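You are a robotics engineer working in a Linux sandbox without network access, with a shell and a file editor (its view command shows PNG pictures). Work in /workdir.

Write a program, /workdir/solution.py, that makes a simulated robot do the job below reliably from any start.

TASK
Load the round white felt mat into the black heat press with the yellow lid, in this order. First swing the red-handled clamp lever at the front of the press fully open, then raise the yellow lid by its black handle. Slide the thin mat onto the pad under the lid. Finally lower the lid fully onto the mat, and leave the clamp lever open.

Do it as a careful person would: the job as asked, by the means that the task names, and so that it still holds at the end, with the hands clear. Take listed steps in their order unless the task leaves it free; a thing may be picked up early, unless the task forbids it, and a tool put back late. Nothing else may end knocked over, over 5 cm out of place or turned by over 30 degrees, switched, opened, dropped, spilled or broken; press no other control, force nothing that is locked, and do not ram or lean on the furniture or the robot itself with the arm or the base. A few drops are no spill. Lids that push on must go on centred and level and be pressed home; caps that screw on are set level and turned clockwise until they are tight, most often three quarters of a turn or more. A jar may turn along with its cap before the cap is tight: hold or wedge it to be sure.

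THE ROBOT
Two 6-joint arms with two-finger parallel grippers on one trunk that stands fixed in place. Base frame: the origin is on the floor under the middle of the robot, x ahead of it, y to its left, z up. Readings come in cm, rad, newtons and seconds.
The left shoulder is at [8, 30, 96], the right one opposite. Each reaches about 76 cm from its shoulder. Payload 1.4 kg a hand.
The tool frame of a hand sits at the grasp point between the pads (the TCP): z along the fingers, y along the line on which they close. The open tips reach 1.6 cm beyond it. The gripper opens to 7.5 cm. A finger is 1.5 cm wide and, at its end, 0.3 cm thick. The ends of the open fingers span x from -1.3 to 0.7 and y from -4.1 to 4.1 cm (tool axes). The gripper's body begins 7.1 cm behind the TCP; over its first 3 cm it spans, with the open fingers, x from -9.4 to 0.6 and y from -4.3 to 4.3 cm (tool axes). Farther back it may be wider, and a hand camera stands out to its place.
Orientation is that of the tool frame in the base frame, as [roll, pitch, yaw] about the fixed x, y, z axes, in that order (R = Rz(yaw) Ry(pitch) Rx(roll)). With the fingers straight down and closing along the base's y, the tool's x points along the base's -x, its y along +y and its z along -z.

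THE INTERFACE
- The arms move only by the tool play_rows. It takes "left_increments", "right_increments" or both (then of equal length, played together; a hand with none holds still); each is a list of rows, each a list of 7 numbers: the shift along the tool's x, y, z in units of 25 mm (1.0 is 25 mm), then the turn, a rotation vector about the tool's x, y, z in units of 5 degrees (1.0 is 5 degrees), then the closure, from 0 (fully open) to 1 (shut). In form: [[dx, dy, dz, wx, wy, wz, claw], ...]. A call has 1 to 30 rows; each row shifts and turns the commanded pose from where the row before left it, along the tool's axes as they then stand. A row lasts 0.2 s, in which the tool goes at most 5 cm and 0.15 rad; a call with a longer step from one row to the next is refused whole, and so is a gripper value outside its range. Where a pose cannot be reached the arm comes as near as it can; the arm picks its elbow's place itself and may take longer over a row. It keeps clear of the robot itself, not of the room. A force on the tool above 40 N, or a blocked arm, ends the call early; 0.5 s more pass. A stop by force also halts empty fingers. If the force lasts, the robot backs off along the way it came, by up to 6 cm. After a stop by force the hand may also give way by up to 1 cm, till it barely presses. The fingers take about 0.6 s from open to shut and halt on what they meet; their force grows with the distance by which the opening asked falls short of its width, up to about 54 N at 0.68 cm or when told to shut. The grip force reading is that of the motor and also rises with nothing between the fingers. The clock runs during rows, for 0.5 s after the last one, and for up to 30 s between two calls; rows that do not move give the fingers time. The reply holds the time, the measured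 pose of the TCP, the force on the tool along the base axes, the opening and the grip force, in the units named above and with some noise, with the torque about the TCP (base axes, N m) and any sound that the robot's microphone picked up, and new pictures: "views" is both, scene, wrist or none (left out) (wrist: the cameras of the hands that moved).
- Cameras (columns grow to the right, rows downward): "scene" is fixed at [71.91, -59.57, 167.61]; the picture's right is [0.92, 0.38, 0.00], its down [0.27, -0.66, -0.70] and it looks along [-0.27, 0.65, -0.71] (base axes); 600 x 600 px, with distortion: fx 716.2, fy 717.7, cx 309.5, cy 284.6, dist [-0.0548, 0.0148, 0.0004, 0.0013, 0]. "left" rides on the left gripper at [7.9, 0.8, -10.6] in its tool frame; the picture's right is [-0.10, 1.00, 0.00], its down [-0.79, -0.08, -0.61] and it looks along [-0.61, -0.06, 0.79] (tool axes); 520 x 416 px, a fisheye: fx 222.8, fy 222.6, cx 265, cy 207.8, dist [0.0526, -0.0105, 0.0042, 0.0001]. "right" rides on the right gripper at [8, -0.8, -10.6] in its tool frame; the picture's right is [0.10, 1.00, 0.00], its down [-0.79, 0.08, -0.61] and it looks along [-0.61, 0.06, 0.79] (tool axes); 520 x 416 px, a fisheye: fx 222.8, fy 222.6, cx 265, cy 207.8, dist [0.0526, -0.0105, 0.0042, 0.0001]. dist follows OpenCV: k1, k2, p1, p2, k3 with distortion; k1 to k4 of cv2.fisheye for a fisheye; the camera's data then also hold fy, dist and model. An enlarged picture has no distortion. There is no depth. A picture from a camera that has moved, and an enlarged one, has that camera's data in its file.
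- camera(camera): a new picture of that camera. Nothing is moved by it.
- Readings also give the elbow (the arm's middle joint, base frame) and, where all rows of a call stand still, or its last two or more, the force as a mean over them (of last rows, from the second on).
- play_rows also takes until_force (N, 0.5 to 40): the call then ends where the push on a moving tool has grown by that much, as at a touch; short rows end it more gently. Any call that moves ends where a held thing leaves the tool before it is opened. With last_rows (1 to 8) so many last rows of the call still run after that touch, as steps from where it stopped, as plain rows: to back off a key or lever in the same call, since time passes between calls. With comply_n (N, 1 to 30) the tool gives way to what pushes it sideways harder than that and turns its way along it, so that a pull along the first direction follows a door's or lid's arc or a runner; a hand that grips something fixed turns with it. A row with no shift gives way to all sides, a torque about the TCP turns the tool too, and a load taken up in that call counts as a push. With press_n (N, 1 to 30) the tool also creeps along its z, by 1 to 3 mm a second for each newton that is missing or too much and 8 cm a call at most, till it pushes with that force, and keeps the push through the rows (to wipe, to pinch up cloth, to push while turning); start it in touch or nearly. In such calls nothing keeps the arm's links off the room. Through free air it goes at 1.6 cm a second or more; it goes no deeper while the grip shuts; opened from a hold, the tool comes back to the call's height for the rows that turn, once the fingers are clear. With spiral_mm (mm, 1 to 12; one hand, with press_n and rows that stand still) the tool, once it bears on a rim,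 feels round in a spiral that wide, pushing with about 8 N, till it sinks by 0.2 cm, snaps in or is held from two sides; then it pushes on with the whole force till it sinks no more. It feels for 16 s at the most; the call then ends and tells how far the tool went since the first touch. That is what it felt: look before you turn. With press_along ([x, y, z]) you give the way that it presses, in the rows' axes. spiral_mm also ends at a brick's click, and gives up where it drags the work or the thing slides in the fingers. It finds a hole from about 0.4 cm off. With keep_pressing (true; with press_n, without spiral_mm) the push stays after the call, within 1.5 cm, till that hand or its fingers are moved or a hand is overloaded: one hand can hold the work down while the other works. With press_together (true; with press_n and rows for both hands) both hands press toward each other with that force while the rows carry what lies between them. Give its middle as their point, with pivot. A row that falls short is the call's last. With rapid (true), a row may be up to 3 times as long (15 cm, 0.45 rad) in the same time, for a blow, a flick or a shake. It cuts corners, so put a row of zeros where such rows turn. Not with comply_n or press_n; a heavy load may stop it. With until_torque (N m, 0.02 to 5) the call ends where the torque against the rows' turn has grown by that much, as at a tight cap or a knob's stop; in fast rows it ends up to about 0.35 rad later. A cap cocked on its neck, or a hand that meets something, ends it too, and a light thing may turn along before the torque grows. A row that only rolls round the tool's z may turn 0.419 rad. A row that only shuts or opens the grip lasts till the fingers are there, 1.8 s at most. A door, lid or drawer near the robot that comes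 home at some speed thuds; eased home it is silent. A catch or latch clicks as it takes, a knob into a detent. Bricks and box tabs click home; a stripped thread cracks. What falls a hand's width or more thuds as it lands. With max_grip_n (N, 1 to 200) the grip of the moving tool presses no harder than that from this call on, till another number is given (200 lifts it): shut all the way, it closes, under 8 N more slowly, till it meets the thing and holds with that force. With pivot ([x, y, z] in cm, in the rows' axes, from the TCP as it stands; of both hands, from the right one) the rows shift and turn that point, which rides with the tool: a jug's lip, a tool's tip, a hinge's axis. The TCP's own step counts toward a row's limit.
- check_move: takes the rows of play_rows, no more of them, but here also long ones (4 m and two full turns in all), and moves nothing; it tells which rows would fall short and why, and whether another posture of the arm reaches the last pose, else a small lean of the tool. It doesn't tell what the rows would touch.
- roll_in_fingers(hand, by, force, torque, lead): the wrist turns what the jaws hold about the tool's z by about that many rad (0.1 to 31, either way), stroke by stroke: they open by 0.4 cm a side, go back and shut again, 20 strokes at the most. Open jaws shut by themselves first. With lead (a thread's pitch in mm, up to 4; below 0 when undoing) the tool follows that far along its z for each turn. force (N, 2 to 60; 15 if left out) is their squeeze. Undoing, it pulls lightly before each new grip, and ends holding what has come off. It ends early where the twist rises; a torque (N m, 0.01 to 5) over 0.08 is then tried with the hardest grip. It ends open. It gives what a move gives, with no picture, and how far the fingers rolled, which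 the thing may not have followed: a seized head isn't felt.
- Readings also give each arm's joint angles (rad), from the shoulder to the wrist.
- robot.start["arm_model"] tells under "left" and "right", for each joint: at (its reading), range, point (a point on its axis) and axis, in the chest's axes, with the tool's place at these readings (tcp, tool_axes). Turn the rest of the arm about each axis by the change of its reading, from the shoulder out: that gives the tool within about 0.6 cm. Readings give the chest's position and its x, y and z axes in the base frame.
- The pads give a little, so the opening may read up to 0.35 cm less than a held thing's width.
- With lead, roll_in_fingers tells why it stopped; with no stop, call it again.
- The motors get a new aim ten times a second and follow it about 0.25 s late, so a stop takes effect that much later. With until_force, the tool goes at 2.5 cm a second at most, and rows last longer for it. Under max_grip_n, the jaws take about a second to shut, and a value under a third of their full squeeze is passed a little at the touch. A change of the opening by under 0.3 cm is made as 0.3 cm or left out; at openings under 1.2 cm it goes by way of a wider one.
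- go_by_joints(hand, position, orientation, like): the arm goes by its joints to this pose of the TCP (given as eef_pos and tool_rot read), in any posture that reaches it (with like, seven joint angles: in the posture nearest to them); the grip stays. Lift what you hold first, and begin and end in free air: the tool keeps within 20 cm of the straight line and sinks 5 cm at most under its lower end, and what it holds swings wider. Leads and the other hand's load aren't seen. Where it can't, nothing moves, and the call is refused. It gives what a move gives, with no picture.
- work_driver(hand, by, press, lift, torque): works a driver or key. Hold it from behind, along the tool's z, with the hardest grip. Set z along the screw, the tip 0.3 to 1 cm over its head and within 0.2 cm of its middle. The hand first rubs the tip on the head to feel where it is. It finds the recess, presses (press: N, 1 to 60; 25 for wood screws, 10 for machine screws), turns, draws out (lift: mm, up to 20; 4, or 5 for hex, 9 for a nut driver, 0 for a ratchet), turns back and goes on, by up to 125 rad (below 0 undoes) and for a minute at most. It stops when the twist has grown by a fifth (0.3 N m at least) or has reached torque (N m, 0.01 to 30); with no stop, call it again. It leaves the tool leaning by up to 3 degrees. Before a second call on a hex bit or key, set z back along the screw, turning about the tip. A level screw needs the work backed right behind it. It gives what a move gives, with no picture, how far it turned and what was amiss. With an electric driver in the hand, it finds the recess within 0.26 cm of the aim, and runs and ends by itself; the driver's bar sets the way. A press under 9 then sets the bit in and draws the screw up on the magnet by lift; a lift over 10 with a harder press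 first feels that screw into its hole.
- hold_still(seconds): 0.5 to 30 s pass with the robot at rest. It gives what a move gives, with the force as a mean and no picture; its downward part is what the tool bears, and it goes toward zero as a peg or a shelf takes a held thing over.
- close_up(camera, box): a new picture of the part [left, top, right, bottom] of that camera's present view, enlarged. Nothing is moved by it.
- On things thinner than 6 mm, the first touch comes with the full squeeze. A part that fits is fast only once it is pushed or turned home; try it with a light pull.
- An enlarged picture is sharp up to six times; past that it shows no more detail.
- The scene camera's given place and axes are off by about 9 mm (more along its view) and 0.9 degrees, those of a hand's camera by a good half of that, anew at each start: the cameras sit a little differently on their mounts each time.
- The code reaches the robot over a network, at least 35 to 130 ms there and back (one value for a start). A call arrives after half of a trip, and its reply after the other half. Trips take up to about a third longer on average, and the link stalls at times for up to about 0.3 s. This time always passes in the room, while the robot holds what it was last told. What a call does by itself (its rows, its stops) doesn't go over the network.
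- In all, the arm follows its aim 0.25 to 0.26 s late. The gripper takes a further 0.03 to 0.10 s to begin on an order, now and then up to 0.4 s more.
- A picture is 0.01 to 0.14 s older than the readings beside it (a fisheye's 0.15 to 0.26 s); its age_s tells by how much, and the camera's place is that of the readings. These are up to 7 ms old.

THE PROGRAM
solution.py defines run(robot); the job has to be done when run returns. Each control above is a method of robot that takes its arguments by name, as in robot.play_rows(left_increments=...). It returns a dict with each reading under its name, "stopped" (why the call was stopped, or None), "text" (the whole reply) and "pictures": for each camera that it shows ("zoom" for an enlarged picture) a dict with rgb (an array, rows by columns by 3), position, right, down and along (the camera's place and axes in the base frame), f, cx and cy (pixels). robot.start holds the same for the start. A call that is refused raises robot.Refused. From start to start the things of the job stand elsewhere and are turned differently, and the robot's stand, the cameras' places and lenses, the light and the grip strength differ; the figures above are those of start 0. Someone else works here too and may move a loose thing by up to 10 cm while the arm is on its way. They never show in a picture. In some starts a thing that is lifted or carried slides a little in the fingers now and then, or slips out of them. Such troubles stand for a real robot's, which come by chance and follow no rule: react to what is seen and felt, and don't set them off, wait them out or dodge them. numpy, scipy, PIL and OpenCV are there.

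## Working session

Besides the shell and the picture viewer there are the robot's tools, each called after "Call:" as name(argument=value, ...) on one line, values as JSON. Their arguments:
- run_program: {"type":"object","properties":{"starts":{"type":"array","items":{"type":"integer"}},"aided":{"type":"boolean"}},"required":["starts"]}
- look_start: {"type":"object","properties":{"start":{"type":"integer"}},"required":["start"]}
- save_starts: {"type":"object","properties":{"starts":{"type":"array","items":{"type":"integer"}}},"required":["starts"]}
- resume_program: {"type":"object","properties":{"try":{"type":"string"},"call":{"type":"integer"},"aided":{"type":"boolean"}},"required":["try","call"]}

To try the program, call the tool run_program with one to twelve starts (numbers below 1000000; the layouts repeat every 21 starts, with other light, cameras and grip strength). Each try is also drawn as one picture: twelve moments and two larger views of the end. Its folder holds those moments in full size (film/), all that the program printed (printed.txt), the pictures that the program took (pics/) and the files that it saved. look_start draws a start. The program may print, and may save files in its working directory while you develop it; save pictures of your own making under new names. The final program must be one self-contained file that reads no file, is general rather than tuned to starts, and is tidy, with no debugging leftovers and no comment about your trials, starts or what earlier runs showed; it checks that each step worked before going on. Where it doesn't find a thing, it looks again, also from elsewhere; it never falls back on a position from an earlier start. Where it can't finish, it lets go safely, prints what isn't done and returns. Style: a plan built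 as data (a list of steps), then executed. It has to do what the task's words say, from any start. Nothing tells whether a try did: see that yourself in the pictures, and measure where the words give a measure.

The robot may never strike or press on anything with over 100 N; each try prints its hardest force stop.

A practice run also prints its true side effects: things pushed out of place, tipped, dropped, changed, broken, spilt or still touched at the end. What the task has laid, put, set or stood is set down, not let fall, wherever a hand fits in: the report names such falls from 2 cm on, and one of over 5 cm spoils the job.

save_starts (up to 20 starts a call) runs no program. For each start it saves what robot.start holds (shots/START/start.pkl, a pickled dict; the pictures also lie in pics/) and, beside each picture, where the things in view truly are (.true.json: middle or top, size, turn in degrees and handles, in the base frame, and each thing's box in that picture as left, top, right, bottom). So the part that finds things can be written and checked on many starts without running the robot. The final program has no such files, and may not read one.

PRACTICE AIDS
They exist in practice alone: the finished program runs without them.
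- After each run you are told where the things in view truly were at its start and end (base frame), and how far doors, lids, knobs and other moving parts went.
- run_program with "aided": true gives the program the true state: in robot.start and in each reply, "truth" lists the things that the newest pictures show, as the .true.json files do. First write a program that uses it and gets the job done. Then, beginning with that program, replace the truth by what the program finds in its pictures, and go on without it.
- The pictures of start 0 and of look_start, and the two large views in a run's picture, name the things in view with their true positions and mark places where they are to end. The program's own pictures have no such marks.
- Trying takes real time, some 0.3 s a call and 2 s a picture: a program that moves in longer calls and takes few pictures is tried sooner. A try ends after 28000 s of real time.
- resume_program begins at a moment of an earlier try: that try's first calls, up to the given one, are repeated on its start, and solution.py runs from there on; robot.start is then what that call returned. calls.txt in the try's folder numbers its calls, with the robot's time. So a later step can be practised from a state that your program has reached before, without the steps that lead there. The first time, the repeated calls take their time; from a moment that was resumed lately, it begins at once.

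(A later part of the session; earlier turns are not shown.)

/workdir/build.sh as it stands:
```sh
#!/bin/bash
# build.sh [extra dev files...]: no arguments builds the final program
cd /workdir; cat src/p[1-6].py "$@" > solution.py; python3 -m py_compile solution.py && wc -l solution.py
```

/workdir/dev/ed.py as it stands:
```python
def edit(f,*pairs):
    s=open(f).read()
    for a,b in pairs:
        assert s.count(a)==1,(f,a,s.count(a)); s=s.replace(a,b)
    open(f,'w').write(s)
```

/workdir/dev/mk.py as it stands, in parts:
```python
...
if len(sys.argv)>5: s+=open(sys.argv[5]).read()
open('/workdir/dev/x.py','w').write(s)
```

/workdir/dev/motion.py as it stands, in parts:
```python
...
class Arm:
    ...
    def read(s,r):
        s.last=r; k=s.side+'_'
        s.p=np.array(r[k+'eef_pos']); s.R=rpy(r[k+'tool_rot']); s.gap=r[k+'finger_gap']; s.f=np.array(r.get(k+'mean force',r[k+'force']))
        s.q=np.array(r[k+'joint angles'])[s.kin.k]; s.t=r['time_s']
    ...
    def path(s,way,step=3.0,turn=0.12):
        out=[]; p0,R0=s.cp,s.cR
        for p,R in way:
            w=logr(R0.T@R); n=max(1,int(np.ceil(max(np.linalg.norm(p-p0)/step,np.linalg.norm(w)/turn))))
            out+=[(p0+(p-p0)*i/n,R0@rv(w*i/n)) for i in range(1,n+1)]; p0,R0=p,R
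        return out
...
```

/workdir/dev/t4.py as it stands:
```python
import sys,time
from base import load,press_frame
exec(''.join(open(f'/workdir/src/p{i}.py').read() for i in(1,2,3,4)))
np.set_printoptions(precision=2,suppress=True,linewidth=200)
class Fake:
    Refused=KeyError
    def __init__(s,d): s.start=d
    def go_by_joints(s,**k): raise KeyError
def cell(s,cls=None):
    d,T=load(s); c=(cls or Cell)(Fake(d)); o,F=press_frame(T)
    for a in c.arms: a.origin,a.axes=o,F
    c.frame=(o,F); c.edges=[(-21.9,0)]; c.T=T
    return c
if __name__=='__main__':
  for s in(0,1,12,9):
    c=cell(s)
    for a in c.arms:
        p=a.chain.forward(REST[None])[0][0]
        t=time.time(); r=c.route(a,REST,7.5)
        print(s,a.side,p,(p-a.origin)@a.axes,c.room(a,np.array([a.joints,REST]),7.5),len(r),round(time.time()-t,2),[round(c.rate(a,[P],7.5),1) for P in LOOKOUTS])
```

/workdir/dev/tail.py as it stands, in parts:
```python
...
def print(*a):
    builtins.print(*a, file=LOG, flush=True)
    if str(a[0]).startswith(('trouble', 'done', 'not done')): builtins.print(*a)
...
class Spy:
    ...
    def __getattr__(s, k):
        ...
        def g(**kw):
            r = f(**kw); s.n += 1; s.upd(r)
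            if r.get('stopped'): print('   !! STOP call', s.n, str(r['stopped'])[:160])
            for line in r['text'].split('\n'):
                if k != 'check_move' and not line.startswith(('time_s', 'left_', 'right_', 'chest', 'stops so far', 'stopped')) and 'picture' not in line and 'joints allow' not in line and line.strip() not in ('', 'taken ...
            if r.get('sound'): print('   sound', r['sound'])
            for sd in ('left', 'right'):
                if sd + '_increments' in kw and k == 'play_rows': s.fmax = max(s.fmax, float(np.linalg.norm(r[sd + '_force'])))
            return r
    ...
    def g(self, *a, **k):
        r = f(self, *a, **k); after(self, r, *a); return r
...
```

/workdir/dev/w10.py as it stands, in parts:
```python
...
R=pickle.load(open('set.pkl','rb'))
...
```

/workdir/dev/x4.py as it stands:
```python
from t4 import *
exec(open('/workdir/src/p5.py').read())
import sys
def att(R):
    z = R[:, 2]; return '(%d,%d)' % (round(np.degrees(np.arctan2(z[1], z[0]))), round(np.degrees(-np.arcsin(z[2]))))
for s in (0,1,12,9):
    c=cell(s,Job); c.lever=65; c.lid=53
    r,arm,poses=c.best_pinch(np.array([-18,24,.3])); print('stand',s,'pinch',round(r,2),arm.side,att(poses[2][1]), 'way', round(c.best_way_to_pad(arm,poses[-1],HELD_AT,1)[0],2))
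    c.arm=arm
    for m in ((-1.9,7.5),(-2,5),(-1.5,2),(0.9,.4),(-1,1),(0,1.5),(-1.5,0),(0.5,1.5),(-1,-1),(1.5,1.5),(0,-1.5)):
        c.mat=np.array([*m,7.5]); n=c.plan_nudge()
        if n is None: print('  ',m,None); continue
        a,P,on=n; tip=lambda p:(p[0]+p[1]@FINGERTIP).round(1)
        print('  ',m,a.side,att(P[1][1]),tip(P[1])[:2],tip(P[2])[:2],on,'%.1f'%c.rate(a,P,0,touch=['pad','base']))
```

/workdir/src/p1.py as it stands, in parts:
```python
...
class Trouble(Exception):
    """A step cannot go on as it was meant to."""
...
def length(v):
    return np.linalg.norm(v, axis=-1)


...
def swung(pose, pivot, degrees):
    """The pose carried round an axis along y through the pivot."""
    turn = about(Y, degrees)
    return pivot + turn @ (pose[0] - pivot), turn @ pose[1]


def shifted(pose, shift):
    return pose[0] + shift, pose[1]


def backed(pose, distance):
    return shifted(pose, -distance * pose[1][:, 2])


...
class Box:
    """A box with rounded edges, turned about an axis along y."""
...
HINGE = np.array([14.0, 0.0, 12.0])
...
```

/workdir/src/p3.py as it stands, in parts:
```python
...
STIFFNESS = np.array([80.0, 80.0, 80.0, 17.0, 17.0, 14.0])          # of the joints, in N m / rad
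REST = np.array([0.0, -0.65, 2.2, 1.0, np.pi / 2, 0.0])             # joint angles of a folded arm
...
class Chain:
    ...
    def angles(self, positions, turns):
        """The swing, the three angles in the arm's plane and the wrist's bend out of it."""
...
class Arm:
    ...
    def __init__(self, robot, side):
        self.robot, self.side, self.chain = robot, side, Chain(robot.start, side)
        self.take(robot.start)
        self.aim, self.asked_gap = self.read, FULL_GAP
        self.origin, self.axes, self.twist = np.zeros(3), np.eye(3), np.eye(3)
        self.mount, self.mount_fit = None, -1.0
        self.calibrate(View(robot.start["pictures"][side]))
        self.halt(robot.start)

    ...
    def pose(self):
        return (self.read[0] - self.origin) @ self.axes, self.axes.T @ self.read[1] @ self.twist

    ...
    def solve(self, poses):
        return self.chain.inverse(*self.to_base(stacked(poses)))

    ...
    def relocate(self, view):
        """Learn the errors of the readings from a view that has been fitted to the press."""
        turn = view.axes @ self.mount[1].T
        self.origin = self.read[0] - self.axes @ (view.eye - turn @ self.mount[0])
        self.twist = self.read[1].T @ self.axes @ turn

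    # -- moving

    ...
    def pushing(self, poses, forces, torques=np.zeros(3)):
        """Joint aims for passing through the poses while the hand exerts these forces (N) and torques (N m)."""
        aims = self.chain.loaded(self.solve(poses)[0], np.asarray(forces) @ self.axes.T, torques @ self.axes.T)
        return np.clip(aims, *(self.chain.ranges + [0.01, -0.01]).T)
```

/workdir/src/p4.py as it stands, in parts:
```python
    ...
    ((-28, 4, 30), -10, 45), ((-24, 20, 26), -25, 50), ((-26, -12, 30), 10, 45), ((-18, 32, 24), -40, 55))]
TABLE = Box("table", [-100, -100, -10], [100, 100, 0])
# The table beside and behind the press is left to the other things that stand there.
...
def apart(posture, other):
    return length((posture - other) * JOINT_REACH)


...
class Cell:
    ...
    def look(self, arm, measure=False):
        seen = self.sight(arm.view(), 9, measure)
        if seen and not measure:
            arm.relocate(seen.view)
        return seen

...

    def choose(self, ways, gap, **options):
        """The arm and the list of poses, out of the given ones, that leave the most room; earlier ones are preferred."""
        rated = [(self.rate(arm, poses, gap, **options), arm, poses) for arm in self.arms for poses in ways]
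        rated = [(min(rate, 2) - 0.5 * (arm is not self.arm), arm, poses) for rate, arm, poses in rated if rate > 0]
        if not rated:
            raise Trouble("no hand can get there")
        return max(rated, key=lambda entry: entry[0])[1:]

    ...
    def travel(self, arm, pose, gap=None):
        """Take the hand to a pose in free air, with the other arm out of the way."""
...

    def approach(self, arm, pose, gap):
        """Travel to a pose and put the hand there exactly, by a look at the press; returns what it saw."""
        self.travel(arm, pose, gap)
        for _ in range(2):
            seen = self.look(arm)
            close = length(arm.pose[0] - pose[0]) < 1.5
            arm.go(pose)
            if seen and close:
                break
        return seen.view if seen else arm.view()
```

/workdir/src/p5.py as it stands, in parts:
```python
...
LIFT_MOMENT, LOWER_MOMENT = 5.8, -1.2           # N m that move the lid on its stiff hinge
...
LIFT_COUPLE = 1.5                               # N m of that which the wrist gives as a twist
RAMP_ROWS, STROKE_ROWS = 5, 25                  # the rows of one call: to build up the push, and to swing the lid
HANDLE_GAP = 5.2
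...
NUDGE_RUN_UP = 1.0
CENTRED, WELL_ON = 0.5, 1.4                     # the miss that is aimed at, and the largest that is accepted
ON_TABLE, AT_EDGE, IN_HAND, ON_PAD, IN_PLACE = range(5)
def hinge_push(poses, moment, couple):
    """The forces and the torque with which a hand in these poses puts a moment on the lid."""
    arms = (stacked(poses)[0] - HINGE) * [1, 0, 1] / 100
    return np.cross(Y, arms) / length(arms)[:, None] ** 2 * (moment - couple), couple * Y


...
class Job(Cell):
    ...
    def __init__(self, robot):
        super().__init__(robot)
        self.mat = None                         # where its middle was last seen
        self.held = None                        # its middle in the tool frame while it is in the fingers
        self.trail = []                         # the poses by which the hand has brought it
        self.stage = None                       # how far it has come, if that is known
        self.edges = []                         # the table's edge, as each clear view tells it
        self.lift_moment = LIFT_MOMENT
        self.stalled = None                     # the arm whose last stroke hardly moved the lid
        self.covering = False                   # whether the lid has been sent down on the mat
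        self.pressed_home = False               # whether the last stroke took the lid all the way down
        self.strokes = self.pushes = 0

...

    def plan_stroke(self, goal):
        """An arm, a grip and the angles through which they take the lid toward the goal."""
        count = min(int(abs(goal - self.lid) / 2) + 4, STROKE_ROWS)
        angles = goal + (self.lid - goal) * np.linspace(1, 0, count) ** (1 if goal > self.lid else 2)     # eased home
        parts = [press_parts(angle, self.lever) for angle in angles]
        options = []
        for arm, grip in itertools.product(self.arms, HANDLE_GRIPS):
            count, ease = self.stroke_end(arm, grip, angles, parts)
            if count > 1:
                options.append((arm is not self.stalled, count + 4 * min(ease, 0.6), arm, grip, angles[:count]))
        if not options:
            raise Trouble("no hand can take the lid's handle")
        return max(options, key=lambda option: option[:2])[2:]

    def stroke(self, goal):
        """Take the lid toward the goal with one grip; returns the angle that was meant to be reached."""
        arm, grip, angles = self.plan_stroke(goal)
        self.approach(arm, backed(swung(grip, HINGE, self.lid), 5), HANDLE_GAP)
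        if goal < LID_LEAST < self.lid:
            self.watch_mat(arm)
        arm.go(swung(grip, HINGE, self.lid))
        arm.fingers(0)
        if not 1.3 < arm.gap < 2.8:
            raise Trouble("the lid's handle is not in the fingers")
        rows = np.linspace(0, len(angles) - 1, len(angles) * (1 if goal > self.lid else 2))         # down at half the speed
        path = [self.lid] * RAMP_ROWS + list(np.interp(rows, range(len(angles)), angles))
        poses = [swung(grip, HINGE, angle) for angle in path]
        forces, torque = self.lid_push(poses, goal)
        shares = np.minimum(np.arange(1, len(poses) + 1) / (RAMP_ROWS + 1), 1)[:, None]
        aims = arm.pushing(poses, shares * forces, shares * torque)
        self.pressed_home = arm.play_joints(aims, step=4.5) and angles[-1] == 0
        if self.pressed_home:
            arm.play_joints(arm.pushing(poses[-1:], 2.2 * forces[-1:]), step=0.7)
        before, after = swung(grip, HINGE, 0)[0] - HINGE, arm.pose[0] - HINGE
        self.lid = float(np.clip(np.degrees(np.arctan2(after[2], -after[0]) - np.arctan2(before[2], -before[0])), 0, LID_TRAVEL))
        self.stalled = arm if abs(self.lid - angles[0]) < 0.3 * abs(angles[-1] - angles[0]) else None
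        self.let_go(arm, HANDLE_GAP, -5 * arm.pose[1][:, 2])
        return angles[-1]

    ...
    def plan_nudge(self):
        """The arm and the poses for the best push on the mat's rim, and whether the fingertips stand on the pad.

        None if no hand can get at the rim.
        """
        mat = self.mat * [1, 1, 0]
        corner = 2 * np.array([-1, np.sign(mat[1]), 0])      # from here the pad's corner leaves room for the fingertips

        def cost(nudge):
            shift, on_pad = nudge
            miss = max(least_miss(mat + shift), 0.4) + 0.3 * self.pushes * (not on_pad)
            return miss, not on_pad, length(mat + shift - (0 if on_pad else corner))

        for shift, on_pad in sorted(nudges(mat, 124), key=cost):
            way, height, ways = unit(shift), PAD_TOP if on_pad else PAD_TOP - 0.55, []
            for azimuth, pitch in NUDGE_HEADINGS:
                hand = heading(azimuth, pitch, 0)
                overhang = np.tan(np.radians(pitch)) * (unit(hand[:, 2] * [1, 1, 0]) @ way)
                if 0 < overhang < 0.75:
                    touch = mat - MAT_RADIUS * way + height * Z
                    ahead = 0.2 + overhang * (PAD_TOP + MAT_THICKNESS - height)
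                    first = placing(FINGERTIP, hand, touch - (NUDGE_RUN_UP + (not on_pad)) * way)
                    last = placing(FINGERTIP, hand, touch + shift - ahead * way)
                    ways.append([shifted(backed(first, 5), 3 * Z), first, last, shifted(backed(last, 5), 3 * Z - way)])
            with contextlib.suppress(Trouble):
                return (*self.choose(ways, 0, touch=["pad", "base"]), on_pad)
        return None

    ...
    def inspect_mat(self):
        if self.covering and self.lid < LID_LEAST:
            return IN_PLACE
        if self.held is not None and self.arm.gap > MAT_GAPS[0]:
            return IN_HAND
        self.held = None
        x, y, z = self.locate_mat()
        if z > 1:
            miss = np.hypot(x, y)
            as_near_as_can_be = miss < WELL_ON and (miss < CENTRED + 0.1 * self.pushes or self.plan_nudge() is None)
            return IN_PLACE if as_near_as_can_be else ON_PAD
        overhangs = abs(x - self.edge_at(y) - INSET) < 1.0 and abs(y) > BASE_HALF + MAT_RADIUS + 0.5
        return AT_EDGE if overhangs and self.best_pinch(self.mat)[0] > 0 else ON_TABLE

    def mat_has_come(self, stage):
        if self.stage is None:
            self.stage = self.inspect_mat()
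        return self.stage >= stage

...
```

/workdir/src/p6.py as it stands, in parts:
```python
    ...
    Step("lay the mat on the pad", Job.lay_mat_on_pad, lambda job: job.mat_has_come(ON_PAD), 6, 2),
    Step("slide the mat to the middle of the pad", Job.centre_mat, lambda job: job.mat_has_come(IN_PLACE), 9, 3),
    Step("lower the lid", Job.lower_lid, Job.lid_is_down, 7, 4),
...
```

```bash
cd /workdir; python3 - <<'E'
import sys; sys.path.insert(0,'/workdir/dev')
from ed import edit
edit('/workdir/src/p3.py',
("""        self.origin, self.axes, self.twist = np.zeros(3), np.eye(3), np.eye(3)
""","""        self.origin, self.axes, self.twist = np.zeros(3), np.eye(3), np.eye(3)
        self.located_in = REST                  # the posture of the last look that measured them
"""),
("""        self.twist = self.read[1].T @ self.axes @ turn
""","""        self.twist = self.read[1].T @ self.axes @ turn
        self.located_in = self.joints
"""))
edit('/workdir/src/p4.py',
("""TABLE = Box(""","""STAND_OFFS = ((6, 7), (9, 3), (2, 9), (9, -3))                      # back and up from a place, for a look beforehand
LOOK_RANGE = 20.0                                                   # the change of posture over which a look holds good
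TABLE = Box("""),
('''    def choose(self, ways, gap, **options):
        """The arm and the list of poses, out of the given ones, that leave the most room; earlier ones are preferred."""
        rated = [(self.rate(arm, poses, gap, **options), arm, poses) for arm in self.arms for poses in ways]
        rated = [(min(rate, 2) - 0.5 * (arm is not self.arm), arm, poses) for rate, arm, poses in rated if rate > 0]
''','''    def choose(self, ways, gap, least=0.0, **options):
        """The arm and the list of poses, out of the given ones, that leave the most room; earlier ones are preferred."""
        rated = [(self.rate(arm, poses, gap, **options), arm, poses) for arm in self.arms for poses in ways]
        rated = [(min(rate, 2) - 0.5 * (arm is not self.arm), arm, poses) for rate, arm, poses in rated if rate > least]
'''),
('''    def approach(self, arm, pose, gap):
        """Travel to a pose and put the hand there exactly, by a look at the press; returns what it saw."""
        self.travel(arm, pose, gap)
        for _ in range(2):
            seen = self.look(arm)
            close = length(arm.pose[0] - pose[0]) < 1.5
''','''    def locate_hand(self, arm, pose, gap):
        """Measure the errors of the readings near a pose but well clear of things; False if no look fits."""
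        if apart(arm.solve([pose])[0][0], arm.located_in) < LOOK_RANGE:
            return True
        stops = [shifted(backed(pose, back), up * Z) for back, up in STAND_OFFS]
        for rate, stop in sorted(((self.rate(arm, [stop], gap), stop) for stop in stops), key=lambda entry: -entry[0]):
            if rate > 0.5:
                self.travel(arm, stop, gap)
                if self.look(arm):
                    return True
        return False

    def approach(self, arm, pose, gap):
        """Travel to a pose and put the hand there exactly, by looks at the press; returns what it saw."""
        located = self.locate_hand(arm, pose, gap)
        self.travel(arm, pose, gap)
        for _ in range(2):
            seen = self.look(arm)
            if not (seen or located):
                raise Trouble(f"the {arm.side} hand does not see the press")
            close = length(arm.pose[0] - pose[0]) < 1.5
'''))
edit('/workdir/src/p5.py',
("""RAMP_ROWS, STROKE_ROWS""","""WRIST_LOAD = 3.9                                # N m beyond which a wrist may be too weak to lift the lid
RAMP_ROWS, STROKE_ROWS"""),
('''    def plan_stroke(self, goal):
''','''    def strains_wrist(self, arm, grip):
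        poses = [swung(grip, HINGE, self.lid)]
        bend = arm.pushing(poses, *hinge_push(poses, LIFT_MOMENT, LIFT_COUPLE)) - arm.solve(poses)[0]
        return np.abs(bend * STIFFNESS)[0, 3:].max() > WRIST_LOAD

    def plan_stroke(self, goal):
'''),
('''                options.append((arm is not self.stalled, count + 4 * min(ease, 0.6), arm, grip, angles[:count]))
''','''                strong = goal < self.lid or not self.strains_wrist(arm, grip)
                options.append(((arm is not self.stalled, strong, count + 4 * min(ease, 0.6)), arm, grip, angles[:count]))
'''),
("max(options, key=lambda option: option[:2])[2:]","max(options, key=lambda option: option[0])[1:]"),
('''        arm, grip, angles = self.plan_stroke(goal)
''','''        arm, grip, angles = self.plan_stroke(goal)
        self.stalled = arm
'''),
("# the arm whose last stroke hardly moved the lid","# the arm whose last stroke failed or hardly moved the lid"),
("CENTRED, WELL_ON = 0.5, 1.4 ","NUDGE_ROOM = 0.8\nCENTRED, WELL_ON = 0.6, 1.4 "),
("self.choose(ways, 0, touch=[\"pad\", \"base\"])","self.choose(ways, 0, NUDGE_ROOM, touch=[\"pad\", \"base\"])"),
("CENTRED + 0.1 * self.pushes","CENTRED + 0.15 * self.pushes"))
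edit('/workdir/src/p6.py',("job.mat_has_come(IN_PLACE), 9, 3","job.mat_has_come(IN_PLACE), 12, 3"))
E
cd dev; python3 x4.py | head -24; cat > x5.py <<'E'
from t4 import *
exec(open('/workdir/src/p5.py').read())
def att(R):
    z = R[:, 2]; return '(%d,%d)' % (round(np.degrees(np.arctan2(z[1], z[0]))), round(np.degrees(-np.arcsin(z[2]))))
for s in (0,1,12,9):
    c=cell(s,Job); c.lever=65
    for lid,goal in ((0,58),(10,58),(18,58),(25,58),(45,58),(55,0),(3,0)):
        c.lid=lid; arm,g,ang=c.plan_stroke(goal); pose=backed(swung(g,HINGE,lid),5)
        stops = [shifted(backed(pose, back), up * Z) for back, up in STAND_OFFS]
        print(s,lid,arm.side,att(g[1]),ang[-1].round(), round(c.rate(arm,[pose],5.2),1),[round(c.rate(arm,[p],5.2),1) for p in stops],[round(apart(*arm.solve([p,pose])[0])) for p in stops])
E
python3 x5.py
```

```text
stand 0 pinch 1.0 right (-50,46) way 1.26
   (-1.9, 7.5) right (-60,36) [-1.5 18.2] [-1.8 11.4] False 3.0
   (-2, 5) right (-60,36) [-1.6 15.7] [-1.8 11.4] False 3.0
   (-1.5, 2) right (-70,36) [-7.5  9.6] [-5.6  7.2] True 2.9
   (0.9, 0.4) left (-30,36) [ 0.6 10.1] [0.6 9. ] True 1.0
   (-1, 1) right (-70,36) [-8.   7.7] [-6.5  6.3] True 2.3
   (0, 1.5) right (-70,36) [-4.8  9.9] [-3.9  8.3] True 2.2
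   (-1.5, 0) right (-60,36) [-10.1   4.6] [-8.4  3.6] True 2.1
   (0.5, 1.5) right (-70,36) [-4.3  9.9] [-3.5  8.5] True 2.1
   (-1, -1) right (0,36) [-8.  -7.7] [-6.5 -6.3] True 3.0
   (1.5, 1.5) right (-60,36) [-3.3  9.9] [-2.8  8.9] True 2.4
   (0, -1.5) right (0,36) [-4.8 -9.9] [-3.9 -8.2] True 1.8
stand 1 pinch 1.0 right (-50,40) way 1.35
   (-1.9, 7.5) right (-50,36) [-1.5 18.2] [-1.8 11.3] False 3.0
   (-2, 5) right (-50,36) [-1.6 15.7] [-1.8 11.3] False 3.0
   (-1.5, 2) right (-70,36) [-7.5  9.6] [-5.6  7.2] True 2.2
   (0.9, 0.4) right (-40,36) [-0.1 10. ] [-0.   9.1] True 1.3
   (-1, 1) right (-70,36) [-8.   7.7] [-6.5  6.3] True 2.4
   (0, 1.5) right (-60,36) [-4.8  9.9] [-3.9  8.3] True 2.8
   (-1.5, 0) right (-60,36) [-10.1   4.6] [-8.4  3.6] True 2.0
   (0.5, 1.5) right (-60,36) [-4.3  9.9] [-3.5  8.5] True 2.7
   (-1, -1) right (0,36) [-8.  -7.7] [-6.5 -6.3] True 2.1
   (1.5, 1.5) right (-60,36) [-3.3  9.9] [-2.8  8.9] True 2.3
   (0, -1.5) right (-10,36) [-6.5 -8.7] [-5.3 -7.4] True 1.2
0 0 right (-60,0) 39.0 1.4 [np.float64(2.2), np.float64(1.4), 3, np.float64(-0.3)] [14, 14, 13, 12]
0 10 left (-45,-15) 50.0 1.5 [3, np.float64(2.2), 3, -10.0] [11, 13, 10, 13]
0 18 left (-52,-15) 56.0 1.5 [3, 3, 3, 3] [12, 15, 10, 14]
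0 25 left (-60,-10) 58.0 1.4 [3, 3, 3, 3] [13, 16, 10, 16]
0 45 left (-60,-10) 58.0 1.4 [3, 3, 3, 3] [10, 15, 13, 19]
0 55 left (-68,0) 0.0 0.9 [3, 3, np.float64(1.0), np.float64(0.4)] [10, 15, 21, 21]
0 3 right (-60,0) 0.0 1.4 [np.float64(2.2), np.float64(1.4), 3, np.float64(1.4)] [14, 14, 12, 12]
1 0 left (-45,4) 34.0 1.7 [3, 3, 3, np.float64(1.4)] [13, 15, 10, 13]
1 10 left (-45,-15) 48.0 1.5 [3, np.float64(2.5), 3, np.float64(0.7)] [12, 14, 10, 13]
1 18 left (-52,-15) 53.0 1.5 [3, 3, 3, 3] [13, 16, 10, 15]
1 25 left (-60,-15) 58.0 1.4 [3, 3, 3, 3] [13, 17, 10, 16]
1 45 left (-60,-15) 58.0 1.4 [3, 3, 3, 3] [10, 16, 12, 19]
1 55 left (-68,-10) 0.0 1.2 [3, 3, 3, np.float64(2.8)] [10, 16, 14, 21]
1 3 right (-60,0) 0.0 1.3 [np.float64(2.2), np.float64(1.6), 3, np.float64(1.5)] [12, 13, 11, 12]
12 0 left (-45,4) 46.0 1.6 [3, 3, 3, np.float64(1.4)] [14, 15, 12, 13]
12 10 left (-45,-15) 58.0 1.5 [3, np.float64(1.3), 3, -10.0] [13, 14, 12, 13]
12 18 left (-52,-10) 58.0 1.4 [3, 3, 3, 3] [14, 16, 11, 15]
12 25 left (-60,0) 58.0 1.4 [3, 3, 3, 3] [13, 16, 11, 17]
12 45 left (-60,0) 58.0 1.4 [3, 3, 3, 3] [10, 13, 15, 18]
12 55 left (-60,0) 0.0 1.4 [3, 3, -10.0, np.float64(2.8)] [12, 12, 31, 19]
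12 3 right (-60,0) 0.0 1.4 [np.float64(1.1), -10.0, np.float64(1.9), -10.0] [12, 12, 10, 11]
9 0 right (-60,0) 53.0 1.3 [-10.0, -10.0, np.float64(1.5), -10.0] [20, 18, 20, 17]
9 10 right (-45,-10) 58.0 1.5 [np.float64(2.7), np.float64(1.0), 3, -10.0] [25, 24, 22, 21]
9 18 right (-60,-10) 58.0 1.4 [-10.0, -10.0, np.float64(1.6), -10.0] [16, 16, 15, 16]
9 25 right (-60,-10) 58.0 1.4 [-10.0, -10.0, np.float64(1.7), -10.0] [15, 17, 13, 14]
9 45 right (-60,-10) 58.0 1.4 [np.float64(1.3), np.float64(0.7), np.float64(2.1), np.float64(0.7)] [17, 18, 16, 13]
9 55 right (-52,-10) 10.0 1.4 [-10.0, np.float64(2.5), -10.0, np.float64(2.9)] [34, 19, 33, 11]
9 3 right (-60,0) 0.0 1.4 [-10.0, -10.0, np.float64(1.5), -10.0] [20, 20, 19, 16]
```

```bash
cd /workdir; python3 - <<'E'
import sys; sys.path.insert(0,'/workdir/dev')
from ed import edit
edit('/workdir/src/p5.py',
("""WRIST_LOAD = 3.9                                # N m beyond which a wrist may be too weak to lift the lid
""","""HEAVY_BELOW, WRIST_LOAD = 20.0, 3.0             # the lid's angle, and the N m that a wrist has to spare till then
"""),
("strong = goal < self.lid or not self.strains_wrist(arm, grip)","strong = not (self.lid < min(goal, HEAVY_BELOW) and self.strains_wrist(arm, grip))"))
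E
cd dev; python3 x5.py | cut -c1-32 | paste - - - - - - -; cd ..; ./build.sh dev/tail.py; sed -i "s/'joints allow' not in line/'joints allow' not in line and 'hardest press' not in line/" dev/tail.py; ./build.sh dev/tail.py
```

```text
0 0 right (-60,0) 39.0 1.4 [np.f	0 10 right (-60,-15) 48.0 0.7 [n	0 18 right (-60,-15) 48.0 1.4 [n	0 25 left (-60,-10) 58.0 1.4 [3,	0 45 left (-60,-10) 58.0 1.4 [3,	0 55 left (-68,0) 0.0 0.9 [3, 3,	0 3 right (-60,0) 0.0 1.4 [np.fl
1 0 right (-60,0) 29.0 1.3 [np.f	1 10 right (-52,-10) 38.0 1.4 [3	1 18 right (-52,-15) 41.0 1.5 [3	1 25 left (-60,-15) 58.0 1.4 [3,	1 45 left (-60,-15) 58.0 1.4 [3,	1 55 left (-68,-10) 0.0 1.2 [3, 	1 3 right (-60,0) 0.0 1.3 [np.fl
12 0 right (-60,0) 29.0 1.4 [np.	12 10 right (-45,-15) 42.0 1.5 [	12 18 right (-60,-15) 41.0 1.4 [	12 25 left (-60,0) 58.0 1.4 [3, 	12 45 left (-60,0) 58.0 1.4 [3, 	12 55 left (-60,0) 0.0 1.4 [3, 3	12 3 right (-60,0) 0.0 1.4 [np.f
9 0 right (-60,0) 53.0 1.3 [-10.	9 10 right (-45,-10) 58.0 1.5 [n	9 18 right (-60,-10) 58.0 1.4 [-	9 25 right (-60,-10) 58.0 1.4 [-	9 45 right (-60,-10) 58.0 1.4 [n	9 55 right (-52,-10) 10.0 1.4 [-	9 3 right (-60,0) 0.0 1.4 [-10.0
1489 solution.py
1489 solution.py
```

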